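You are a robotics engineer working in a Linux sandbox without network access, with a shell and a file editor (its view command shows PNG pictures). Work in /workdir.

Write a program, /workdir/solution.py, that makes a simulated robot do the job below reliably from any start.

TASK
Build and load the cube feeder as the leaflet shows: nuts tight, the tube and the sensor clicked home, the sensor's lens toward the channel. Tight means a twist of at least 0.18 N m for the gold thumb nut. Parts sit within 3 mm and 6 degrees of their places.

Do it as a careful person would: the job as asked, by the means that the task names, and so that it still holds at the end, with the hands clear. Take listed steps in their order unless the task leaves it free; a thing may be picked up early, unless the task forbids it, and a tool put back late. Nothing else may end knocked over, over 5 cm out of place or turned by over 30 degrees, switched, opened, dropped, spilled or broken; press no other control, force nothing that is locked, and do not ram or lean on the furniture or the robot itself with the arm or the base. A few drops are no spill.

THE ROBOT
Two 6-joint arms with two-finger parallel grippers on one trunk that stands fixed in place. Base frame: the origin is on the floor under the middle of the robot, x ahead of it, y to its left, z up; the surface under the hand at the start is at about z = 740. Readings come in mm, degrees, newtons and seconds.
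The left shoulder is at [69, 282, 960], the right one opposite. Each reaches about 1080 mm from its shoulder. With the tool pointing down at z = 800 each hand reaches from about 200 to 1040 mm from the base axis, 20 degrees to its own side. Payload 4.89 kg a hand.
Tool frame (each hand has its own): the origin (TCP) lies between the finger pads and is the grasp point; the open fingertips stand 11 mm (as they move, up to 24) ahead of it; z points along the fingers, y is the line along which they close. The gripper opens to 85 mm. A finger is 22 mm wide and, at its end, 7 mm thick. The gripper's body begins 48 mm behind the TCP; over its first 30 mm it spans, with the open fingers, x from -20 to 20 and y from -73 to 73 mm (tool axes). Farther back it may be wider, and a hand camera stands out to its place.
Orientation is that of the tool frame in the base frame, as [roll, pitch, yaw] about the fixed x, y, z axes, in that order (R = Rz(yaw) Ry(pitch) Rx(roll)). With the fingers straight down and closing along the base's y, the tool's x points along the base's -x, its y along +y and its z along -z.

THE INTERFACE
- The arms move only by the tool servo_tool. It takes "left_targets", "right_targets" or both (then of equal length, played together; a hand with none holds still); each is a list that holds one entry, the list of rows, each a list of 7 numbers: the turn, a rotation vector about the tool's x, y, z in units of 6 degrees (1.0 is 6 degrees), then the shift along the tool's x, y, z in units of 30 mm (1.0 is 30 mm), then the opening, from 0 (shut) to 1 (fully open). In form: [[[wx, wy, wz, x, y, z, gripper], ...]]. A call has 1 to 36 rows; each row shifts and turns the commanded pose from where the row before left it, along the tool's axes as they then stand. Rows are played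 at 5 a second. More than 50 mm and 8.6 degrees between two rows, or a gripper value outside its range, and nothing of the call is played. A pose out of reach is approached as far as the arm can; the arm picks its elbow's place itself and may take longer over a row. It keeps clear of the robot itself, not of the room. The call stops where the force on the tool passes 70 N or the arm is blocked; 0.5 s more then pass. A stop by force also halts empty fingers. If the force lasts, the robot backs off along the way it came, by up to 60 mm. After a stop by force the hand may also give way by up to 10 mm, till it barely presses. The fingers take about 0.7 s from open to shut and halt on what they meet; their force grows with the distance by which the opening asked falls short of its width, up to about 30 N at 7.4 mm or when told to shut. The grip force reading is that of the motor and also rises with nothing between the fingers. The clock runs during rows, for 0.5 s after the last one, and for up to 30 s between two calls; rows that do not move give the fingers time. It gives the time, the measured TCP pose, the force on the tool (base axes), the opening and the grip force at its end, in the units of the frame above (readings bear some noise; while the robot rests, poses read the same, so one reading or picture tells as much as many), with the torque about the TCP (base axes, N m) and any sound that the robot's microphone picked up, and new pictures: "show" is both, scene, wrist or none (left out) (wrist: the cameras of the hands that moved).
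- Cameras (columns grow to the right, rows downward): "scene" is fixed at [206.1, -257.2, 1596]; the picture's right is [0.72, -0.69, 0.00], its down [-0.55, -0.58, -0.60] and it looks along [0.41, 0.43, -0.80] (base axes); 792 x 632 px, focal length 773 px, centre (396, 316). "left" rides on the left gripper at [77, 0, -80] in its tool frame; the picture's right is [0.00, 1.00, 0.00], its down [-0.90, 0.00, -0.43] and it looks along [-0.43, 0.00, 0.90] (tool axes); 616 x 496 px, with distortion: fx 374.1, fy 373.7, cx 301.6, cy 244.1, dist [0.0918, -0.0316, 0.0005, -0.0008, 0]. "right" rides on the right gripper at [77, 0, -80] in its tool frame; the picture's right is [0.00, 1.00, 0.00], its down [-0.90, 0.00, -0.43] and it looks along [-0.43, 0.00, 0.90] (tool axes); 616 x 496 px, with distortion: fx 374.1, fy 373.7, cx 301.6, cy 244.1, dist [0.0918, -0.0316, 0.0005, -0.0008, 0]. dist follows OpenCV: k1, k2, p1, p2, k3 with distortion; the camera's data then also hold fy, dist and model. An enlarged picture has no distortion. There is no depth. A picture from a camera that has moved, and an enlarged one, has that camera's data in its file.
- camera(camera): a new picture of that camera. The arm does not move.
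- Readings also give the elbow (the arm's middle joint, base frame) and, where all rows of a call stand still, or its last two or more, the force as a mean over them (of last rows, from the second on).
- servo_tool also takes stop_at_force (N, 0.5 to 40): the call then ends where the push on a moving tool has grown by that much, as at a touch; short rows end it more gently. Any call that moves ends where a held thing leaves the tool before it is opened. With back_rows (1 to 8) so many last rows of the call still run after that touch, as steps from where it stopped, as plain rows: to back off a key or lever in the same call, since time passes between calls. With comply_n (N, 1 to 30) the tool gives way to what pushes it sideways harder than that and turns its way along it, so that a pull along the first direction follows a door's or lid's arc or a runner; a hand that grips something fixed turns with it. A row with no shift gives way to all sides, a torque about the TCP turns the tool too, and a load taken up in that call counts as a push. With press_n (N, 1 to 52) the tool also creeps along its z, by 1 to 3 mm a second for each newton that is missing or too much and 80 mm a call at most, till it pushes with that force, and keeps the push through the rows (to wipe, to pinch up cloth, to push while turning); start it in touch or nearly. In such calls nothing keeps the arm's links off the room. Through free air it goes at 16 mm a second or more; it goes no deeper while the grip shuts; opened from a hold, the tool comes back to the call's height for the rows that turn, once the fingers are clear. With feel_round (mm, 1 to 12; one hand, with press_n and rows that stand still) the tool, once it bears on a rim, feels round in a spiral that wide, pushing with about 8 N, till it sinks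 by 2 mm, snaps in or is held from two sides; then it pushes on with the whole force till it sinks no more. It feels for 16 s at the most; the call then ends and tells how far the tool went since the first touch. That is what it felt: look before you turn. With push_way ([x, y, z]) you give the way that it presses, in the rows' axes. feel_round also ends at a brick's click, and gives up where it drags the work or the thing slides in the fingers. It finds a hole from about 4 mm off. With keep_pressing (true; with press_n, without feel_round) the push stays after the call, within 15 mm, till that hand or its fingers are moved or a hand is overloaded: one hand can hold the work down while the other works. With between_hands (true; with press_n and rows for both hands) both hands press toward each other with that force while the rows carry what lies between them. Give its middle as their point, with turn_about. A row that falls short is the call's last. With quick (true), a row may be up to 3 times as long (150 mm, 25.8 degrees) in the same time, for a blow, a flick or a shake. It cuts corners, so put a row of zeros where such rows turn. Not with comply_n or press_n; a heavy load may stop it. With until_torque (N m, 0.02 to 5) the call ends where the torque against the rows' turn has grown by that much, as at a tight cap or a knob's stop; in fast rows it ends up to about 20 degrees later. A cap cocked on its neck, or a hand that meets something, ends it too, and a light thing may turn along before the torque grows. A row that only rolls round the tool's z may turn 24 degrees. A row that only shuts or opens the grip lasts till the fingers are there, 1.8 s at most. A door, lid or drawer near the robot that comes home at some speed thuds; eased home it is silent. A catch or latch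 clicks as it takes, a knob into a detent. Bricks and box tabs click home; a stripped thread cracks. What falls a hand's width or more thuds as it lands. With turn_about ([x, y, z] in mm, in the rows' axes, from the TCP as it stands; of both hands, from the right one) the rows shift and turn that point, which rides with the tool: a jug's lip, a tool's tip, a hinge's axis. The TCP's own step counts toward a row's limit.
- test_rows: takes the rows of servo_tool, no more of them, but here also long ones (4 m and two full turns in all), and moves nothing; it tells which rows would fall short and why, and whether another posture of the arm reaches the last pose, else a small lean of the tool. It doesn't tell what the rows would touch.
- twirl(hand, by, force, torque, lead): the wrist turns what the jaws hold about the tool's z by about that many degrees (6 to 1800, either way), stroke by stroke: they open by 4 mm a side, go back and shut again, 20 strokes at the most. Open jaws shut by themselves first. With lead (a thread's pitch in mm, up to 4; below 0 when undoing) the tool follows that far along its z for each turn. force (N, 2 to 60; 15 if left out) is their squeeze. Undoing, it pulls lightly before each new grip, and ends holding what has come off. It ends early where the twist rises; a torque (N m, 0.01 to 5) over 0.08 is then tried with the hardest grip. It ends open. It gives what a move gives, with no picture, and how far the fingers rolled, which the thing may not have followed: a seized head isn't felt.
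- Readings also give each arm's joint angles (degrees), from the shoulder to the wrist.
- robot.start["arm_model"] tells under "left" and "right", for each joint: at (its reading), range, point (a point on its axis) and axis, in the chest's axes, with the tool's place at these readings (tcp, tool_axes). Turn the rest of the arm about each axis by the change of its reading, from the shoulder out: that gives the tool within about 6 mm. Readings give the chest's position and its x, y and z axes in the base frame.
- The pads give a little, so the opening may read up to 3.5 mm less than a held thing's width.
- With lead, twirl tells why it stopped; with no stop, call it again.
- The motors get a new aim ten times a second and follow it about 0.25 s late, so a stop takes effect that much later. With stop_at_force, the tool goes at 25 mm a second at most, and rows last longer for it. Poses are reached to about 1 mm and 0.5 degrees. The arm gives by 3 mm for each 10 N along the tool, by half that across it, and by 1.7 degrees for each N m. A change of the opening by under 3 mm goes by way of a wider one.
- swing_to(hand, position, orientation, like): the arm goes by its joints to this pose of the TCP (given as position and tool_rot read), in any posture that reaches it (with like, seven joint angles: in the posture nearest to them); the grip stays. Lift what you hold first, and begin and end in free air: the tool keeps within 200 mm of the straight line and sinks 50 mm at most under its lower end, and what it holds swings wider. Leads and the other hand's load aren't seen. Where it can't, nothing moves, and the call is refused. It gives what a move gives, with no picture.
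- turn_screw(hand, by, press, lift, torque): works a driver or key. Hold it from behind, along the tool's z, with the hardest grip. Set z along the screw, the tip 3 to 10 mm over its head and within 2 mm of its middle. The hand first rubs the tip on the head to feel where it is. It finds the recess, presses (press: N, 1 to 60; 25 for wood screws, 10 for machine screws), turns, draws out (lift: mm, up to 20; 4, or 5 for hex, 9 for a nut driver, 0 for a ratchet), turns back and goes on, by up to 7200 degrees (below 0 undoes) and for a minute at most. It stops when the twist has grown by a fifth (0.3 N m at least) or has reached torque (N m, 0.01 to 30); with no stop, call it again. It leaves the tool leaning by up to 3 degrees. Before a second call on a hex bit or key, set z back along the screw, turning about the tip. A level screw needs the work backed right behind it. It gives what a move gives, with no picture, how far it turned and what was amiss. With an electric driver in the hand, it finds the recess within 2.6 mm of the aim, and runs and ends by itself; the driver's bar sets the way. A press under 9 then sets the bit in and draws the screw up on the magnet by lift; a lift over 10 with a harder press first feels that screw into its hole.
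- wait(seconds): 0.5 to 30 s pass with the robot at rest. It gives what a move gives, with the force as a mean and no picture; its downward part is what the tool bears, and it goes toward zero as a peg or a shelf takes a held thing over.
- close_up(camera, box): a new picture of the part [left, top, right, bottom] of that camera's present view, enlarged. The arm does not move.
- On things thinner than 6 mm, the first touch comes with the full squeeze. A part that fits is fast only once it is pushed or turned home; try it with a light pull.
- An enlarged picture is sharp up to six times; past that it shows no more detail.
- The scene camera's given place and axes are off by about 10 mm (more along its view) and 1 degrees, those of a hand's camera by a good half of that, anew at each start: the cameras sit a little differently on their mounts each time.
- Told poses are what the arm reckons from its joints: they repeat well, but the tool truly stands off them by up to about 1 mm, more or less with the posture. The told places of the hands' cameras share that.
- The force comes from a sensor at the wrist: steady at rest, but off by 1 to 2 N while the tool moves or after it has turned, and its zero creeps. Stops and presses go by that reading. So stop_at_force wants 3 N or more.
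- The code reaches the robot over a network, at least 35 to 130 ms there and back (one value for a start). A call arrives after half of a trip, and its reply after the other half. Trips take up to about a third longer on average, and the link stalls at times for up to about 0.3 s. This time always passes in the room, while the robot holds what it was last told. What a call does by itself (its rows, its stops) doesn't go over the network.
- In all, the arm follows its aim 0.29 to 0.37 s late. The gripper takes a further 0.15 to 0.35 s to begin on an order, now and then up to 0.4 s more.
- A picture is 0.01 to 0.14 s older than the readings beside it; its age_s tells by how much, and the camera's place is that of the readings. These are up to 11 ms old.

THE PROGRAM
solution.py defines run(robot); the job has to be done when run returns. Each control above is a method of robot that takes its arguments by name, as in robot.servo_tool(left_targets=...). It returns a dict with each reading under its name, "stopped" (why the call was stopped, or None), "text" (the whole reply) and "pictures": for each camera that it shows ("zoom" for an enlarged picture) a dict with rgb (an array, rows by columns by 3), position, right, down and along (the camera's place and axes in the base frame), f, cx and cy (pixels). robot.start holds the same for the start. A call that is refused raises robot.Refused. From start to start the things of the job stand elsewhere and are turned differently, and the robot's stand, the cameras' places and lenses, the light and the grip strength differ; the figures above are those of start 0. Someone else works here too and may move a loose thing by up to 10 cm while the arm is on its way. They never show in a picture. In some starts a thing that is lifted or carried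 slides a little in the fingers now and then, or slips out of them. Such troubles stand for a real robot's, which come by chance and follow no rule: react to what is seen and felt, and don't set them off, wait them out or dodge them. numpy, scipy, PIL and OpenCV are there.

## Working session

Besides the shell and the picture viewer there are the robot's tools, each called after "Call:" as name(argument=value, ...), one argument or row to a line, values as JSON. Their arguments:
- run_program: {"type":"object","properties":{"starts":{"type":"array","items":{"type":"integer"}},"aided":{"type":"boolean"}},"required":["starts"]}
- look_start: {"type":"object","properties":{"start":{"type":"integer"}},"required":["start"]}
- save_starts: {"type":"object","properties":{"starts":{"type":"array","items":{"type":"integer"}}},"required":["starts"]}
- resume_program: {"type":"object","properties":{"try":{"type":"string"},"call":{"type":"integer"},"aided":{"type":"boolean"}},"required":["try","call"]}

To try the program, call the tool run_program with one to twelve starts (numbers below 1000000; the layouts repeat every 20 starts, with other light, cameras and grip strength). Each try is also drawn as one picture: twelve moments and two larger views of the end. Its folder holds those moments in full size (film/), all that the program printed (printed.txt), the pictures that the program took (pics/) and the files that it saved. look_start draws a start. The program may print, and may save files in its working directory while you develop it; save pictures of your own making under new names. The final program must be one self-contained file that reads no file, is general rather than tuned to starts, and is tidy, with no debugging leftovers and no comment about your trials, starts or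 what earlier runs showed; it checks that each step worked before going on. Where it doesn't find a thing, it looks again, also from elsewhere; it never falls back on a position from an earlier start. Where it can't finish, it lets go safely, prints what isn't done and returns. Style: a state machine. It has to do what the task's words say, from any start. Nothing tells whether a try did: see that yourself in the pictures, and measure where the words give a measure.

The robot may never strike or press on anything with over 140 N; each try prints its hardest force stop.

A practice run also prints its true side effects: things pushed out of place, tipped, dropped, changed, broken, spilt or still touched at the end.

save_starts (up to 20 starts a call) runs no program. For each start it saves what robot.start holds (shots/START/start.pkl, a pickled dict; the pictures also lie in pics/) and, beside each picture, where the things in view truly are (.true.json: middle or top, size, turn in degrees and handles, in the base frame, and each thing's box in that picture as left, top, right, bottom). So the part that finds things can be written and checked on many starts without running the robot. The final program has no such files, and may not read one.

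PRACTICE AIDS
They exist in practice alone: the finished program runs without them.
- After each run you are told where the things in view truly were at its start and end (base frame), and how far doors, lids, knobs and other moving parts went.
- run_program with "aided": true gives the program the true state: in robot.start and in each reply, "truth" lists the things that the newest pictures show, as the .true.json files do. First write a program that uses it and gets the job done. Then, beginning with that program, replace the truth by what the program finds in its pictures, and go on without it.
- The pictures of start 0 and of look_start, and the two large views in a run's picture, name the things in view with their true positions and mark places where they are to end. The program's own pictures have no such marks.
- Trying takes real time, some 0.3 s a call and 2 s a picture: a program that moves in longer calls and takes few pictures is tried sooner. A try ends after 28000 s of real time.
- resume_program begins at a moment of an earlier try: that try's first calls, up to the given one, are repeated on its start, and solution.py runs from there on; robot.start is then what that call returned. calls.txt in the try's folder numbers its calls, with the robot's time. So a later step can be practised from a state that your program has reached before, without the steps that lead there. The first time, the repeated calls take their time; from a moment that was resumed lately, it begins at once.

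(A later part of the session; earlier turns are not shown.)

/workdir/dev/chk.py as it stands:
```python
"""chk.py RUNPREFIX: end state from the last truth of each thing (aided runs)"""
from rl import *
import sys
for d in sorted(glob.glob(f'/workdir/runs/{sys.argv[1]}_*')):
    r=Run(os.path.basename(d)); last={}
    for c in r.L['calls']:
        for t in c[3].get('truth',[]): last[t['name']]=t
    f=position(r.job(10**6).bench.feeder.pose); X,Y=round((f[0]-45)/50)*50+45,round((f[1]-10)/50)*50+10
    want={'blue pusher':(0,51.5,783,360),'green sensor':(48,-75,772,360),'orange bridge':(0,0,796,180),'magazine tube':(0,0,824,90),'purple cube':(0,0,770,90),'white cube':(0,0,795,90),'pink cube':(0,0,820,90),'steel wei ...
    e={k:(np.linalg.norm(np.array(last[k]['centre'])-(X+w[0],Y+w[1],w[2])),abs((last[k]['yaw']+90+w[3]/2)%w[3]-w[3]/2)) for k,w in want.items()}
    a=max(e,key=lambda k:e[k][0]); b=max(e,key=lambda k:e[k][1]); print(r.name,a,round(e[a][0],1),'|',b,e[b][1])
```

Call:
run_program(
  starts=[154,155,156,157,158,159,160,161,162,163,164,147],
  aided=true,
)

```text
start 154: the program ran to its end; ended at 969 s after 353 calls; force stops 0; side effects: none; picture: runs/042_start154/film.png
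truly, at the start (base frame, mm): blue pusher middle [658.0, 233.0, 765.0], turned -117.0 degrees; orange bridge middle [450.0, 153.0, 751.0], turned -162.0 degrees; purple cube middle [708.0, -273.0, 752.0], turned 125.0 degrees; white cube middle [788.0, -311.0, 752.0], turned 121.0 degrees; pink cube middle [596.0, -333.0, 752.0], turned 57.0 degrees; steel weight middle [506.0, -24.0, 762.0], turned 25.0 degrees; gold thumb nut middle [564.0, -181.0, 747.0], turned 51.0 degrees; gold thumb nut middle [666.0, -181.0, 747.0], turned 12.0 degrees; magazine tube middle [519.0, -110.0, 771.0], turned 126.0 degrees; green sensor middle [598.0, 166.0, 762.0], turned 97.0 degrees; feeder leaflet middle [908.0, 1.0, 873.0], turned -93.0 degrees; sensor stand middle [615.0, 355.0, 748.0], turned -90.0 degrees
truly, at the end (base frame, mm): orange bridge middle [645.0, 10.0, 796.0], turned -90.0 degrees; purple cube middle [645.0, 11.0, 770.0], turned 90.0 degrees; white cube middle [646.0, 12.0, 795.0], turned 90.0 degrees; pink cube middle [644.0, 12.0, 820.0], turned 90.0 degrees; steel weight middle [646.0, 10.0, 855.0], turned 0.0 degrees; gold thumb nut middle [589.0, 10.0, 800.0], turned 13.0 degrees; gold thumb nut middle [701.0, 10.0, 800.0], turned 12.0 degrees; magazine tube middle [645.0, 10.0, 824.0], turned -180.0 degrees; sensor stand middle [615.0, 355.0, 748.0], turned -90.0 degrees; scrap tray middle [665.0, 550.0, 751.0], turned -93.0 degrees; black thumb nut middle [525.0, 695.0, 747.0], turned 90.0 degrees
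done 10 real 823 s {'servo_tool': 330, 'camera': 60, 'close_up': 84, 'twirl': 259}
NUDGE_CUBE: the first cube is off its place, and c x3

start 155: the program ran to its end; ended at 1024 s after 368 calls; force stops 0; side effects: none; picture: runs/042_start155/film.png
truly, at the start (base frame, mm): blue pusher middle [504.0, 129.0, 765.0], turned -158.0 degrees; orange bridge middle [820.0, 312.0, 751.0], turned -171.0 degrees; purple cube middle [717.0, -181.0, 752.0], turned -39.0 degrees; white cube middle [593.0, 100.0, 752.0], turned -26.0 degrees; pink cube middle [855.0, 58.0, 752.0], turned -159.0 degrees; steel weight middle [901.0, -279.0, 762.0], turned 179.0 degrees; gold thumb nut middle [873.0, -59.0, 747.0], turned -169.0 degrees; gold thumb nut middle [611.0, -24.0, 747.0], turned 161.0 degrees; magazine tube middle [589.0, -89.0, 771.0], turned 72.0 degrees; green sensor middle [550.0, 257.0, 762.0], turned 100.0 degrees
truly, at the end (base frame, mm): blue pusher middle [745.0, 160.0, 783.0], turned -90.0 degrees; orange bridge middle [745.0, 110.0, 796.0], turned 90.0 degrees; purple cube middle [744.0, 111.0, 770.0], turned 1.0 degrees; white cube middle [746.0, 111.0, 795.0], turned 0.0 degrees; pink cube middle [745.0, 111.0, 820.0], turned -180.0 degrees; steel weight middle [745.0, 110.0, 855.0], turned -179.0 degrees; gold thumb nut middle [801.0, 110.0, 800.0], turned -137.0 degrees; gold thumb nut middle [689.0, 110.0, 800.0], turned 128.0 degrees; magazine tube middle [745.0, 110.0, 824.0], turned 90.0 degrees; sensor stand middle [715.0, 455.0, 748.0], turned -90.0 degrees
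done 10 real 888 s {'servo_tool': 356, 'camera': 60, 'close_up': 94, 'twirl': 268}

start 156: the program ran to its end; ended at 967 s after 337 calls; force stops 0; side effects: none; picture: runs/042_start156/film.png
truly, at the start (base frame, mm): blue pusher middle [593.0, 144.0, 765.0], turned -91.0 degrees; orange bridge middle [836.0, 376.0, 751.0], turned 81.0 degrees; purple cube middle [719.0, -84.0, 752.0], turned -119.0 degrees; white cube middle [508.0, -28.0, 752.0], turned -126.0 degrees; pink cube middle [633.0, -24.0, 752.0], turned -52.0 degrees; steel weight middle [862.0, -11.0, 762.0], turned 141.0 degrees; gold thumb nut middle [869.0, 188.0, 747.0], turned 112.0 degrees; gold thumb nut middle [880.0, 54.0, 747.0], turned -40.0 degrees; magazine tube middle [593.0, 46.0, 771.0], turned 73.0 degrees; green sensor middle [662.0, 254.0, 762.0], turned 59.0 degrees; sensor stand middle [715.0, 455.0, 748.0], turned -90.0 degrees
truly, at the end (base frame, mm): blue pusher middle [745.0, 160.0, 783.0], turned -90.0 degrees; orange bridge middle [745.0, 110.0, 796.0], turned 90.0 degrees; purple cube middle [746.0, 111.0, 770.0], turned -89.0 degrees; white cube middle [745.0, 111.0, 795.0], turned -90.0 degrees; pink cube middle [746.0, 111.0, 820.0], turned 1.0 degrees; steel weight middle [745.0, 111.0, 855.0], turned -179.0 degrees; gold thumb nut middle [689.0, 110.0, 800.0], turned 30.0 degrees; gold thumb nut middle [801.0, 110.0, 800.0], turned -92.0 degrees; magazine tube middle [745.0, 110.0, 824.0], turned 90.0 degrees; green sensor middle [793.0, 35.0, 772.0], turned -90.0 degrees; sensor stand middle [715.0, 455.0, 748.0], turned -90.0 degrees
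done 10 real 789 s {'servo_tool': 280, 'camera': 57, 'close_up': 86, 'twirl': 264}
NUDGE_CUBE: the first cube is off its place, and c x2

start 157: the program ran to its end; ended at 911 s after 337 calls; force stops 0; side effects: none; picture: runs/042_start157/film.png
truly, at the start (base frame, mm): blue pusher middle [592.0, 271.0, 765.0], turned -147.0 degrees; orange bridge middle [836.0, 367.0, 751.0], turned 33.0 degrees; purple cube middle [744.0, -329.0, 752.0], turned 171.0 degrees; white cube middle [474.0, 78.0, 752.0], turned -108.0 degrees; pink cube middle [646.0, -166.0, 752.0], turned 153.0 degrees; steel weight middle [565.0, -159.0, 762.0], turned -144.0 degrees; gold thumb nut middle [505.0, -183.0, 747.0], turned 118.0 degrees; gold thumb nut middle [680.0, -244.0, 747.0], turned -102.0 degrees; magazine tube middle [612.0, -101.0, 771.0], turned 135.0 degrees; green sensor middle [666.0, 242.0, 762.0], turned 133.0 degrees; sensor stand middle [615.0, 405.0, 748.0], turned -90.0 degrees; feeder leaflet middle [865.0, -35.0, 873.0], turned -86.0 degrees
truly, at the end (base frame, mm): blue pusher middle [645.0, 110.0, 783.0], turned -90.0 degrees; orange bridge middle [645.0, 60.0, 796.0], turned 90.0 degrees; purple cube middle [646.0, 60.0, 770.0], turned -178.0 degrees; white cube middle [646.0, 60.0, 795.0], turned -90.0 degrees; pink cube middle [646.0, 59.0, 820.0], turned 179.0 degrees; steel weight middle [646.0, 60.0, 855.0], turned -90.0 degrees; gold thumb nut middle [589.0, 60.0, 800.0], turned 118.0 degrees; gold thumb nut middle [701.0, 60.0, 800.0], turned -96.0 degrees; magazine tube middle [645.0, 60.0, 824.0], turned 180.0 degrees; green sensor middle [693.0, -15.0, 772.0], turned -90.0 degrees; sensor stand middle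 [615.0, 405.0, 748.0], turned -90.0 degrees; scrap tray middle [665.0, 600.0, 751.0], turned -93.0 degrees; black thumb nut middle [525.0, 745.0, 747.0], turned 90.0 degrees
done 10 real 737 s {'servo_tool': 271, 'camera': 50, 'close_up': 82, 'twirl': 237}

start 158: the program ran to its end; ended at 900 s after 329 calls; force stops 0; side effects: none; picture: runs/042_start158/film.png
truly, at the start (base frame, mm): blue pusher middle [538.0, 264.0, 765.0], turned 56.0 degrees; orange bridge middle [721.0, 299.0, 751.0], turned 112.0 degrees; purple cube middle [555.0, 35.0, 752.0], turned -82.0 degrees; white cube middle [507.0, -130.0, 752.0], turned -95.0 degrees; pink cube middle [530.0, -201.0, 752.0], turned 49.0 degrees; steel weight middle [652.0, -105.0, 762.0], turned -153.0 degrees; gold thumb nut middle [598.0, -238.0, 747.0], turned 53.0 degrees; gold thumb nut middle [747.0, -142.0, 747.0], turned 140.0 degrees; magazine tube middle [791.0, -237.0, 771.0], turned 15.0 degrees; green sensor middle [781.0, 401.0, 762.0], turned 165.0 degrees; feeder leaflet middle [918.0, 111.0, 873.0], turned -90.0 degrees; sensor stand middle [615.0, 405.0, 748.0], turned -90.0 degrees
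truly, at the end (base frame, mm): blue pusher middle [645.0, 110.0, 783.0], turned -90.0 degrees; orange bridge middle [645.0, 60.0, 796.0], turned 90.0 degrees; purple cube middle [645.0, 60.0, 770.0], turned -86.0 degrees; white cube middle [646.0, 60.0, 795.0], turned -89.0 degrees; pink cube middle [645.0, 60.0, 820.0], turned 91.0 degrees; steel weight middle [646.0, 60.0, 855.0], turned 180.0 degrees; gold thumb nut middle [701.0, 60.0, 800.0], turned 55.0 degrees; gold thumb nut middle [589.0, 60.0, 800.0], turned 142.0 degrees; magazine tube middle [645.0, 60.0, 824.0], turned 0.0 degrees; green sensor middle [693.0, -15.0, 772.0], turned -90.0 degrees; sensor stand middle [615.0, 405.0, 748.0], turned -90.0 degrees; scrap tray middle [665.0, 600.0, 751.0], turned -93.0 degrees; black thumb nut middle [525.0, 745.0, 747.0], turned 90.0 degrees
done 10 real 773 s {'servo_tool': 281, 'camera': 56, 'close_up': 97, 'twirl': 244}

start 159: the program ran to its end; ended at 887 s after 341 calls; force stops 0; side effects: none; picture: runs/042_start159/film.png
truly, at the start (base frame, mm): blue pusher middle [502.0, 305.0, 765.0], turned 151.0 degrees; orange bridge middle [879.0, 303.0, 751.0], turned 95.0 degrees; purple cube middle [540.0, 60.0, 752.0], turned -84.0 degrees; white cube middle [652.0, -234.0, 752.0], turned 67.0 degrees; pink cube middle [645.0, -52.0, 752.0], turned -104.0 degrees; steel weight middle [751.0, -17.0, 762.0], turned -52.0 degrees; gold thumb nut middle [760.0, 98.0, 747.0], turned -155.0 degrees; gold thumb nut middle [746.0, -302.0, 747.0], turned 17.0 degrees; magazine tube middle [506.0, -189.0, 771.0], turned -89.0 degrees; green sensor middle [519.0, 232.0, 762.0], turned -23.0 degrees; sensor stand middle [615.0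, 455.0, 748.0], turned -90.0 degrees; feeder leaflet middle [891.0, -29.0, 873.0], turned -91.0 degrees; scrap tray middle [665.0, 650.0, 751.0], turned -93.0 degrees
truly, at the end (base frame, mm): blue pusher middle [645.0, 160.0, 783.0], turned -90.0 degrees; orange bridge middle [645.0, 110.0, 796.0], turned 90.0 degrees; purple cube middle [645.0, 108.0, 770.0], turned -91.0 degrees; white cube middle [644.0, 110.0, 795.0], turned 89.0 degrees; pink cube middle [644.0, 110.0, 820.0], turned -90.0 degrees; steel weight middle [645.0, 110.0, 855.0], turned 0.0 degrees; gold thumb nut middle [589.0, 110.0, 800.0], turned 175.0 degrees; gold thumb nut middle [701.0, 110.0, 800.0], turned 21.0 degrees; magazine tube middle [645.0, 110.0, 824.0], turned -91.0 degrees; green sensor middle [693.0, 35.0, 772.0], turned -90.0 degrees; sensor stand middle [615.0, 455.0, 748.0], turned -90.0 degrees; scrap tray middle [665.0, 650.0, 751.0], turned -93.0 degrees; black thumb nut middle [525.0, 795.0, 747.0], turned 90.0 degrees
done 10 real 788 s {'servo_tool': 298, 'camera': 58, 'close_up': 92, 'twirl': 251}

start 160: the program ran to its end; ended at 1028 s after 369 calls; force stops 0; side effects: none; picture: runs/042_start160/film.png
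truly, at the start (base frame, mm): blue pusher middle [532.0, 277.0, 765.0], turned -168.0 degrees; orange bridge middle [774.0, 338.0, 751.0], turned 29.0 degrees; purple cube middle [716.0, -4.0, 752.0], turned -70.0 degrees; white cube middle [839.0, 123.0, 752.0], turned 33.0 degrees; pink cube middle [673.0, -58.0, 752.0], turned 73.0 degrees; steel weight middle [470.0, 130.0, 762.0], turned 9.0 degrees; gold thumb nut middle [807.0, 219.0, 747.0], turned -107.0 degrees; gold thumb nut middle [500.0, 17.0, 747.0], turned 39.0 degrees; magazine tube middle [638.0, -248.0, 771.0], turned 133.0 degrees; green sensor middle [679.0, 438.0, 762.0], turned -127.0 degrees
truly, at the end (base frame, mm): orange bridge middle [696.0, 161.0, 796.0], turned 90.0 degrees; purple cube middle [694.0, 160.0, 770.0], turned -89.0 degrees; white cube middle [695.0, 162.0, 795.0], turned 91.0 degrees; pink cube middle [696.0, 161.0, 820.0], turned 92.0 degrees; steel weight middle [696.0, 160.0, 855.0], turned 0.0 degrees; gold thumb nut middle [639.0, 160.0, 800.0], turned -134.0 degrees; gold thumb nut middle [751.0, 160.0, 800.0], turned 33.0 degrees; magazine tube middle [696.0, 161.0, 824.0], turned 90.0 degrees; sensor stand middle [665.0, 505.0, 748.0], turned -90.0 degrees; scrap tray middle [715.0, 700.0, 751.0], turned -93.0 degrees
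done 10 real 828 s {'servo_tool': 321, 'camera': 57, 'close_up': 85, 'twirl': 251}
GRASP: the nut is no longer where it was x1; CARRY: the fingers are empty x1

start 161: the program ran to its end; ended at 945 s after 338 calls; force stops 0; side effects: none; picture: runs/042_start161/film.png
truly, at the start (base frame, mm): blue pusher middle [531.0, 445.0, 765.0], turned -162.0 degrees; orange bridge middle [818.0, 446.0, 751.0], turned -1.0 degrees; purple cube middle [840.0, -289.0, 752.0], turned 151.0 degrees; white cube middle [709.0, -154.0, 752.0], turned -33.0 degrees; pink cube middle [645.0, -251.0, 752.0], turned 28.0 degrees; steel weight middle [739.0, -224.0, 762.0], turned 125.0 degrees; gold thumb nut middle [694.0, -55.0, 747.0], turned 118.0 degrees; gold thumb nut middle [540.0, -64.0, 747.0], turned -121.0 degrees; magazine tube middle [854.0, -141.0, 771.0], turned -139.0 degrees; green sensor middle [601.0, 54.0, 762.0], turned -16.0 degrees; sensor stand middle [715.0, 455.0, 748.0], turned -90.0 degrees
truly, at the end (base frame, mm): blue pusher middle [745.0, 160.0, 783.0], turned -89.0 degrees; orange bridge middle [745.0, 110.0, 796.0], turned -90.0 degrees; purple cube middle [745.0, 109.0, 770.0], turned -178.0 degrees; white cube middle [745.0, 110.0, 795.0], turned -1.0 degrees; pink cube middle [745.0, 110.0, 820.0], turned 2.0 degrees; steel weight middle [745.0, 111.0, 855.0], turned -179.0 degrees; gold thumb nut middle [689.0, 110.0, 800.0], turned 65.0 degrees; gold thumb nut middle [801.0, 110.0, 800.0], turned -123.0 degrees; magazine tube middle [745.0, 110.0, 824.0], turned -180.0 degrees; green sensor middle [793.0, 35.0, 772.0], turned -90.0 degrees; sensor stand middle [715.0, 455.0, 748.0], turned -90.0 degrees
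done 10 real 775 s {'servo_tool': 299, 'camera': 60, 'close_up': 84, 'twirl': 227}

start 162: the program ran to its end; ended at 1219 s after 447 calls; force stops 0; side effects: none; picture: runs/042_start162/film.png
truly, at the start (base frame, mm): blue pusher middle [898.0, -26.0, 765.0], turned -93.0 degrees; orange bridge middle [699.0, 200.0, 751.0], turned -97.0 degrees; purple cube middle [662.0, -23.0, 752.0], turned 2.0 degrees; white cube middle [925.0, 121.0, 752.0], turned -154.0 degrees; pink cube middle [525.0, -196.0, 752.0], turned -120.0 degrees; steel weight middle [836.0, -158.0, 762.0], turned 53.0 degrees; gold thumb nut middle [911.0, -280.0, 747.0], turned 49.0 degrees; gold thumb nut middle [704.0, -283.0, 747.0], turned 81.0 degrees; magazine tube middle [770.0, -353.0, 771.0], turned 87.0 degrees; green sensor middle [971.0, 315.0, 762.0], turned 28.0 degrees; sensor stand middle [765.0, 355.0, 748.0], turned -90.0 degrees
truly, at the end (base frame, mm): blue pusher middle [795.0, 63.0, 783.0], turned -90.0 degrees; orange bridge middle [796.0, 11.0, 796.0], turned -90.0 degrees; purple cube middle [795.0, 11.0, 770.0], turned -3.0 degrees; white cube middle [796.0, 12.0, 795.0], turned -179.0 degrees; pink cube middle [796.0, 11.0, 820.0], turned -91.0 degrees; steel weight middle [796.0, 11.0, 855.0], turned -179.0 degrees; gold thumb nut middle [851.0, 10.0, 800.0], turned 56.0 degrees; gold thumb nut middle [739.0, 10.0, 800.0], turned 89.0 degrees; magazine tube middle [796.0, 11.0, 824.0], turned 91.0 degrees; green sensor middle [843.0, -65.0, 772.0], turned -90.0 degrees; black thumb nut middle [675.0, 695.0, 747.0], turned 90.0 degrees; sensor stand middle [765.0, 355.0, 748.0], turned -90.0 degrees
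done 10 real 983 s {'servo_tool': 383, 'camera': 63, 'close_up': 102, 'twirl': 247}
CARRY: the fingers are empty x3

start 163: the program ran to its end; ended at 961 s after 351 calls; force stops 0; side effects: none; picture: runs/042_start163/film.png
truly, at the start (base frame, mm): blue pusher middle [807.0, 298.0, 765.0], turned 46.0 degrees; orange bridge middle [680.0, 338.0, 751.0], turned -56.0 degrees; purple cube middle [820.0, -14.0, 752.0], turned 63.0 degrees; white cube middle [818.0, 201.0, 752.0], turned 153.0 degrees; pink cube middle [947.0, -284.0, 752.0], turned -56.0 degrees; steel weight middle [839.0, 52.0, 762.0], turned 147.0 degrees; gold thumb nut middle [695.0, -202.0, 747.0], turned -52.0 degrees; gold thumb nut middle [889.0, -175.0, 747.0], turned 57.0 degrees; magazine tube middle [536.0, 68.0, 771.0], turned 173.0 degrees; green sensor middle [518.0, 133.0, 762.0], turned -141.0 degrees
truly, at the end (base frame, mm): orange bridge middle [695.0, 111.0, 796.0], turned -90.0 degrees; purple cube middle [694.0, 109.0, 770.0], turned 90.0 degrees; white cube middle [694.0, 110.0, 795.0], turned 179.0 degrees; pink cube middle [696.0, 112.0, 820.0], turned -90.0 degrees; steel weight middle [695.0, 111.0, 855.0], turned -178.0 degrees; gold thumb nut middle [639.0, 110.0, 800.0], turned -63.0 degrees; gold thumb nut middle [751.0, 110.0, 800.0], turned 58.0 degrees; magazine tube middle [695.0, 111.0, 824.0], turned 90.0 degrees; sensor stand middle [665.0, 455.0, 748.0], turned -90.0 degrees; scrap tray middle [715.0, 650.0, 751.0], turned -93.0 degrees
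done 10 real 760 s {'servo_tool': 301, 'camera': 55, 'close_up': 83, 'twirl': 232}
GRASP: the tube is no longer where it was x1

start 164: the program ran to its end; ended at 1059 s after 378 calls; force stops 0; side effects: none; picture: runs/042_start164/film.png
truly, at the start (base frame, mm): blue pusher middle [864.0, 208.0, 765.0], turned 4.0 degrees; orange bridge middle [553.0, 93.0, 751.0], turned -13.0 degrees; purple cube middle [802.0, -292.0, 752.0], turned -106.0 degrees; white cube middle [888.0, 73.0, 752.0], turned -29.0 degrees; pink cube middle [523.0, -180.0, 752.0], turned 174.0 degrees; steel weight middle [546.0, -122.0, 762.0], turned -46.0 degrees; gold thumb nut middle [781.0, -101.0, 747.0], turned -80.0 degrees; gold thumb nut middle [883.0, -186.0, 747.0], turned -110.0 degrees; magazine tube middle [609.0, -79.0, 771.0], turned -130.0 degrees; green sensor middle [862.0, 3.0, 762.0], turned -164.0 degrees; sensor stand middle [715.0, 405.0, 748.0], turned -90.0 degrees
truly, at the end (base frame, mm): blue pusher middle [746.0, 110.0, 783.0], turned -90.0 degrees; orange bridge middle [745.0, 60.0, 796.0], turned -90.0 degrees; purple cube middle [746.0, 60.0, 770.0], turned -90.0 degrees; white cube middle [746.0, 59.0, 795.0], turned 2.0 degrees; pink cube middle [744.0, 61.0, 820.0], turned -89.0 degrees; steel weight middle [745.0, 60.0, 855.0], turned 0.0 degrees; gold thumb nut middle [689.0, 60.0, 800.0], turned -108.0 degrees; gold thumb nut middle [801.0, 60.0, 800.0], turned -106.0 degrees; magazine tube middle [745.0, 60.0, 824.0], turned -90.0 degrees; green sensor middle [793.0, -15.0, 772.0], turned -90.0 degrees; sensor stand middle [715.0, 405.0, 748.0], turned -90.0 degrees; black thumb nut middle [625.0, 745.0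, 747.0], turned 90.0 degrees; scrap tray middle [765.0, 600.0, 751.0], turned -93.0 degrees
done 10 real 829 s {'servo_tool': 336, 'camera': 63, 'close_up': 89, 'twirl': 235}
GRASP: the fingers are empty x1; CARRY: the fingers are empty x1

start 147: the program ran to its end; ended at 926 s after 338 calls; force stops 0; side effects: none; picture: runs/042_start147/film.png
truly, at the start (base frame, mm): blue pusher middle [737.0, 223.0, 765.0], turned 74.0 degrees; orange bridge middle [541.0, 162.0, 751.0], turned -81.0 degrees; purple cube middle [511.0, 1.0, 752.0], turned 67.0 degrees; white cube middle [838.0, 16.0, 752.0], turned -50.0 degrees; pink cube middle [814.0, -80.0, 752.0], turned -74.0 degrees; steel weight middle [732.0, -156.0, 762.0], turned -2.0 degrees; gold thumb nut middle [794.0, -127.0, 747.0], turned -86.0 degrees; gold thumb nut middle [491.0, -295.0, 747.0], turned -48.0 degrees; magazine tube middle [486.0, -216.0, 771.0], turned -114.0 degrees; green sensor middle [801.0, 148.0, 762.0], turned 107.0 degrees; sensor stand middle [665.0, 355.0, 748.0], turned -90.0 degrees; feeder leaflet middle [974.0, 10.0, 873.0], turned -90.0 degrees
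truly, at the end (base frame, mm): blue pusher middle [695.0, 60.0, 783.0], turned -90.0 degrees; orange bridge middle [695.0, 10.0, 796.0], turned -90.0 degrees; purple cube middle [695.0, 11.0, 770.0], turned 90.0 degrees; white cube middle [696.0, 9.0, 795.0], turned 0.0 degrees; pink cube middle [696.0, 10.0, 820.0], turned -87.0 degrees; steel weight middle [696.0, 10.0, 855.0], turned 1.0 degrees; gold thumb nut middle [639.0, 10.0, 800.0], turned -169.0 degrees; gold thumb nut middle [751.0, 10.0, 800.0], turned -38.0 degrees; magazine tube middle [695.0, 10.0, 824.0], turned -90.0 degrees; green sensor middle [743.0, -65.0, 772.0], turned -90.0 degrees; sensor stand middle [665.0, 355.0, 748.0], turned -90.0 degrees; black thumb nut middle [575.0, 695.0, 747.0], turned 90.0 degrees; scrap tray middle [715.0, 550.0, 751.0], turned -93.0 degrees
done 10 real 774 s {'servo_tool': 289, 'camera': 55, 'close_up': 87, 'twirl': 235}
```

```bash
cd /workdir/dev; python chk.py 042; for d in ../runs/042_*; do n=$(basename $d); echo -n "${n#042_start}: "; grep -h "   foot" $d/trace.txt | awk '{printf "%s ", ($2=="None")?"N":sprintf("%.1f",$2)}'; echo -n " | pusher "; grep -h "   review" $d/trace.txt | sed -E 's/.*c[0-9.]+ \[ *([-0-9.]+).*/\1/' | tr '\n' ' '; echo; done; for n in 145 147 149; do grep -h "   review" ../runs/041_start$n/trace.txt | sed -E 's/.*c[0-9.]+ \[ *([-0-9.]+).*/\1/' | tr '\n' ' '; echo; done; ls ../start0/pics ../shots | head -20
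```

```text
042_start147 blue pusher 1.5 | pink cube 3.0
042_start154 white cube 2.2 | blue pusher 0.0
042_start155 blue pusher 1.5 | purple cube 1.0
042_start156 blue pusher 1.5 | purple cube 1.0
042_start157 blue pusher 1.5 | purple cube 2.0
042_start158 blue pusher 1.5 | purple cube 4.0
042_start159 purple cube 2.0 | magazine tube 1.0
042_start160 white cube 2.0 | pink cube 2.0
042_start161 blue pusher 1.5 | purple cube 2.0
042_start162 white cube 2.2 | purple cube 3.0
042_start163 pink cube 2.2 | steel weight 2.0
042_start164 blue pusher 1.8 | white cube 2.0
147: -0.6 -0.6 -1.0 -1.0 -1.0  | pusher 0.17 0.04 0.01 0.01 0.03 -0. 0.01 0.02 -0.01 0.13 
154: 5.2 5.2 5.0 4.8 5.0 -0.6  | pusher -0.25 -0.26 -0.38 -0.4 -0.3 -0.37 -0.32 -0.21 -0.21 -0.4 
155: 3.2 3.2 0.6 0.8 1.0 1.6 -0.6  | pusher 0.12 0.18 0.2 0.22 0.19 0.25 0.27 0.22 0.18 0.07 
156: 7.0 7.0 7.0 7.2 -0.8 -0.2  | pusher 0.2 0.17 0.17 0.15 0.13 0.18 0.19 0.24 0.19 0.41 
157: -0.6 -0.6 0.0 -0.4 -0.4  | pusher -0.2 -0.16 -0.43 -0.44 -0.53 -0.42 -0.4 -0.4 -0.24 -0.33 
158: -0.2 -0.4 -0.2 0.0 -0.2  | pusher 0.46 0.4 0.33 0.38 0.36 0.39 0.41 0.39 0.35 0.34 
159: 1.0 1.0 1.2 1.2 1.4  | pusher 0.06 0.13 0.06 0.15 0.15 0.16 0.02 0.03 0.07 0.05 
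160: 2.2 2.4 0.6 0.4 0.4 0.6  | pusher 0.35 0.29 0.21 0.22 0.12 0.37 0.16 0.34 0.11 0.22 
161: 0.0 0.0 1.4 1.4 1.6 0.8  | pusher -0.01 -0.02 -0.19 -0.07 -0.22 -0.14 -0.14 -0.06 -0.22 -0.06 
162: 1.2 1.2 -1.6 -1.6 -1.6  | pusher 0.11 0.03 0.03 0.04 0.02 0.02 -2.68 -2.67 -2.74 -2.6 
163: -0.4 -0.4 0.4 0.4 0.6  | pusher -0.26 -0.28 -0.5 -0.34 -0.37 -0.25 -0.39 -0.43 -0.28 -0.44 
164: 7.2 7.4 2.2 -0.2 -0.2 -0.2 -0.2  | pusher 0.19 0.24 -0.09 0.01 0. 0.17 0.22 0.1 0.2 0.22 
0.31 0.18 0.13 0.11 0.13 0.18 0.21 0.48 0.19 0.19 
0.35 0.44 0.34 0.29 0.27 0.32 0.25 0.23 0.33 0.3 
0.36 0.33 0.26 0.26 0.24 0.3 0.27 0.26 0.29 0.32 
../shots:
0
1
10
11
12
13
14
15
16
17
18
19
2
3
4
5
6
7
8
```

```bash
cd /workdir; ls; grep -n "PUSHER_LEAD" src/*.py; cat dev/build.py
```

```text
dev
pics
runs
shots
solution.py
src
src_v1
src_v2
src_v3
src_v4
src_v5
src_v6
src_v7
start0
src/c_parts.py:183:PUSHER_LEAD = 1.7       # it is set this much nearer to the tube, where it checks the first cube's bounce
src/c_parts.py:186:    Step("pusher in the channel", PUSHER, Joint.LAID, FEEDER, (PUSHER_PLACE + PUSHER_LEAD, 0, FLOOR), 44.5),
src/i_job.py:317:        strayed = abs(along - PUSHER_LEAD) > 0.55 if bench.fitted == [pusher] else abs(along) > 2.6
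"""build.py [final] | [resume RUN CALL [hookfile]]"""
import sys,glob,pickle,base64,zlib
src=''.join(open(f).read() for f in sorted(glob.glob('/workdir/src/*.py')))
a=sys.argv[1:]
if a[:1]==['final']:
    src=''.join(l for l in src.splitlines(True) if '#DEV' not in l)
else:
    src+=open('/workdir/dev/tap.py').read()
    if a[:1]==['resume']:
        L=pickle.load(open(f'/workdir/runs/{a[1]}/log.pkl','rb')); n=int(a[2])
        _,st,fr=([s for s in L["states"] if s[0]==n] or [s for s in L["states"] if s[0]<n][::-1])[0]
        last=[c[3] for c in L['calls'] if c[0]<=n and 'left_position' in c[3]][-1]
        last={k:v for k,v in last.items() if k not in('truth','pictures')}
        blob=base64.b64encode(zlib.compress(pickle.dumps(dict(count=n,state=st,frozen=fr,start=L['start'],last=last))))
        src+=f'\nRESUME=pickle.loads(zlib.decompress(base64.b64decode({blob!r})))\n'
        if len(a)>3: src+=open(a[3]).read()
        print('resume at',st)
open('/workdir/solution.py','w').write(src); compile(src,'solution.py','exec'); print(len(src.splitlines()),'lines')
```

```bash
cd /workdir; sed -n 170,215p src/c_parts.py; sed -n 295,345p src/i_job.py
```

```text
@dataclass(frozen=True)
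class Step:
    """One step of the leaflet. The seat, and the rim that the part passes first, are in the frame of its base."""
    title: str
    kind: Kind
    joint: Joint
    base: Kind
    seat: tuple
    rim: float


PUSHER_PLACE = -51.4    # its middle, as the leaflet shows it
PUSHER_LEAD = 1.7       # it is set this much nearer to the tube, where it checks the first cube's bounce
SHOVE = Step("first cube shoved under the tube", PUSHER, Joint.LAID, FEEDER, (PUSHER_PLACE + 2.6, 0, FLOOR), 44.5)
STEPS = [
    Step("pusher in the channel", PUSHER, Joint.LAID, FEEDER, (PUSHER_PLACE + PUSHER_LEAD, 0, FLOOR), 44.5),
    Step("sensor clicked into its socket", SENSOR, Joint.CLICKED, FEEDER, (74.85, 47.87, 10), 22),
    Step("bridge on the studs", BRIDGE, Joint.LAID, FEEDER, (0, 0, 45), 65),
    Step("first nut tight", NUT, Joint.SCREWED, FEEDER, (0, -56, 53), 65),
    Step("second nut tight", NUT, Joint.SCREWED, FEEDER, (0, 56, 53), 65),
    Step("tube clicked into the bridge", TUBE, Joint.CLICKED, BRIDGE, (0, 0, 8), 22),
    *(Step(f"{cube.name} in the tube", cube, Joint.DROPPED, BRIDGE, (0, 0, 25 * layer - 27), 70)
      for layer, cube in enumerate(CUBES)),
    Step("weight on the cubes", WEIGHT, Joint.LAID, BRIDGE, (0, 0, 47.3), 70),
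]


            views.append(self.bench.scan(self.arm))
        self.bench.leaflet = find_leaflet(views[:4], self.bench.feeder.pose) or self.bench.leaflet
        return State.REVIEW

    def review(self):
        """Between steps: pictures the feeder as it now is."""
        self.tries.clear()
        self.part, self.fastened, self.doubted, self.bench.in_vain = None, False, [], []
        angles = [(yaw, pitch) for pitch in (10, -5) for yaw in (0, 40, -40)]
        next(self.viewpoints(self.bench.feeder.middle, 300, angles), None)
        self.overview = self.arm, self.arm.pose, self.arm.look()
        return State.CHECK_PUSHER if self.bench.fitted else State.CHOOSE

    def check_pusher(self):
        """The pusher lies loose in the channel, so it may have been moved."""
        bench, pusher = self.bench, self.bench.built(PUSHER)
        view = self.arm.look_closely(bench.feeder.middle, 95)
        feeder = refit([view.behind(bench.solids(bench.feeder))], FEEDER, bench.feeder.pose, STANDING)
        place = feeder.pose @ shift(*STEPS[0].seat)
        seen = best_match(view.behind(bench.solids(pusher)), PUSHER, [place], span=40)
        print("   review", show(seen), np.round(position(inverse(place) @ seen.pose), 2))  #DEV
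        along = (inverse(feeder.pose) @ seen.pose)[0, 3] - PUSHER_PLACE
        strayed = abs(along - PUSHER_LEAD) > 0.55 if bench.fitted == [pusher] else abs(along) > 2.6
        if seen.likely and strayed and self.may_correct(PUSHER):
            pusher.pose = seen.pose
            return self.refit_pusher(STEPS[0])
        return State.CHECK_CUBE if bench.built(CUBES[0]) else State.CHOOSE

    def check_cube(self):
        """Nothing holds the lowest cube along the channel, so it may have bounced either way."""
        offset = self.first_cube_offset()
        if offset is None:
            print("CHECK_CUBE: the first cube doesn't show now")
        if offset is None or -2.5 < offset < 1.5 or not self.may_correct(CUBES[0]):
            return State.CHOOSE
        return State.NUDGE_CUBE if offset > 0 else self.refit_pusher(SHOVE)

    def nudge_cube(self):
        """Slides one fingertip along the channel's floor, in under the bridge, to push the lowest cube back."""
        bench = self.bench
        poke = bench.feeder.pose @ shift(11.7, 0, FLOOR) @ POKING
        arms = [arm for arm in self.arms.values() if arm.reaches(poke)]
        if not arms or bench.room(apply(poke, gripper_points(FULL_OPENING)), bench.feeder, *bench.fitted) < 18:
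            print("NUDGE_CUBE: the first cube is off its place, and can't be got at now")
            return State.CHOOSE
        arm = min(arms, key=lambda arm: arm.effort(poke) + (arm is not self.arm))
        start = shift(*16 * bench.feeder.pose[:3, 0]) @ poke
        self.use(arm)
        arm.opening = FULL_OPENING
        self.travel(shift(z=20) @ start)
        self.measure(bench.feeder)
```

```bash
cd /workdir; python dev/build.py final; awk 'length>120' solution.py; grep -n -i "start[0-9 ]\|trial\|debug\|truth\|pickle\|open(" solution.py | head -30; python -m pyflakes solution.py 2>&1 | head
```

```text
2104 lines
131:            self._edges.append([*(start + share * (end - start)), *unit(end - start),
640:    frame. The numbers start at zero and are expected within about spread of it (zero holds one fixed).
800:               for start in sunk[::2] for swing in range(-30, 31, 6)]
802:    straight = max((fitted(start, SLIDING) for start in sunk), key=likelihood)
803:    swung = max((fitted(start, SWINGING) for _, start in ranked[:4]), key=likelihood)
1158:        start = self.pose
1773:        start = shift(*16 * bench.feeder.pose[:3, 0]) @ poke
python3.13: No module named pyflakes
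```

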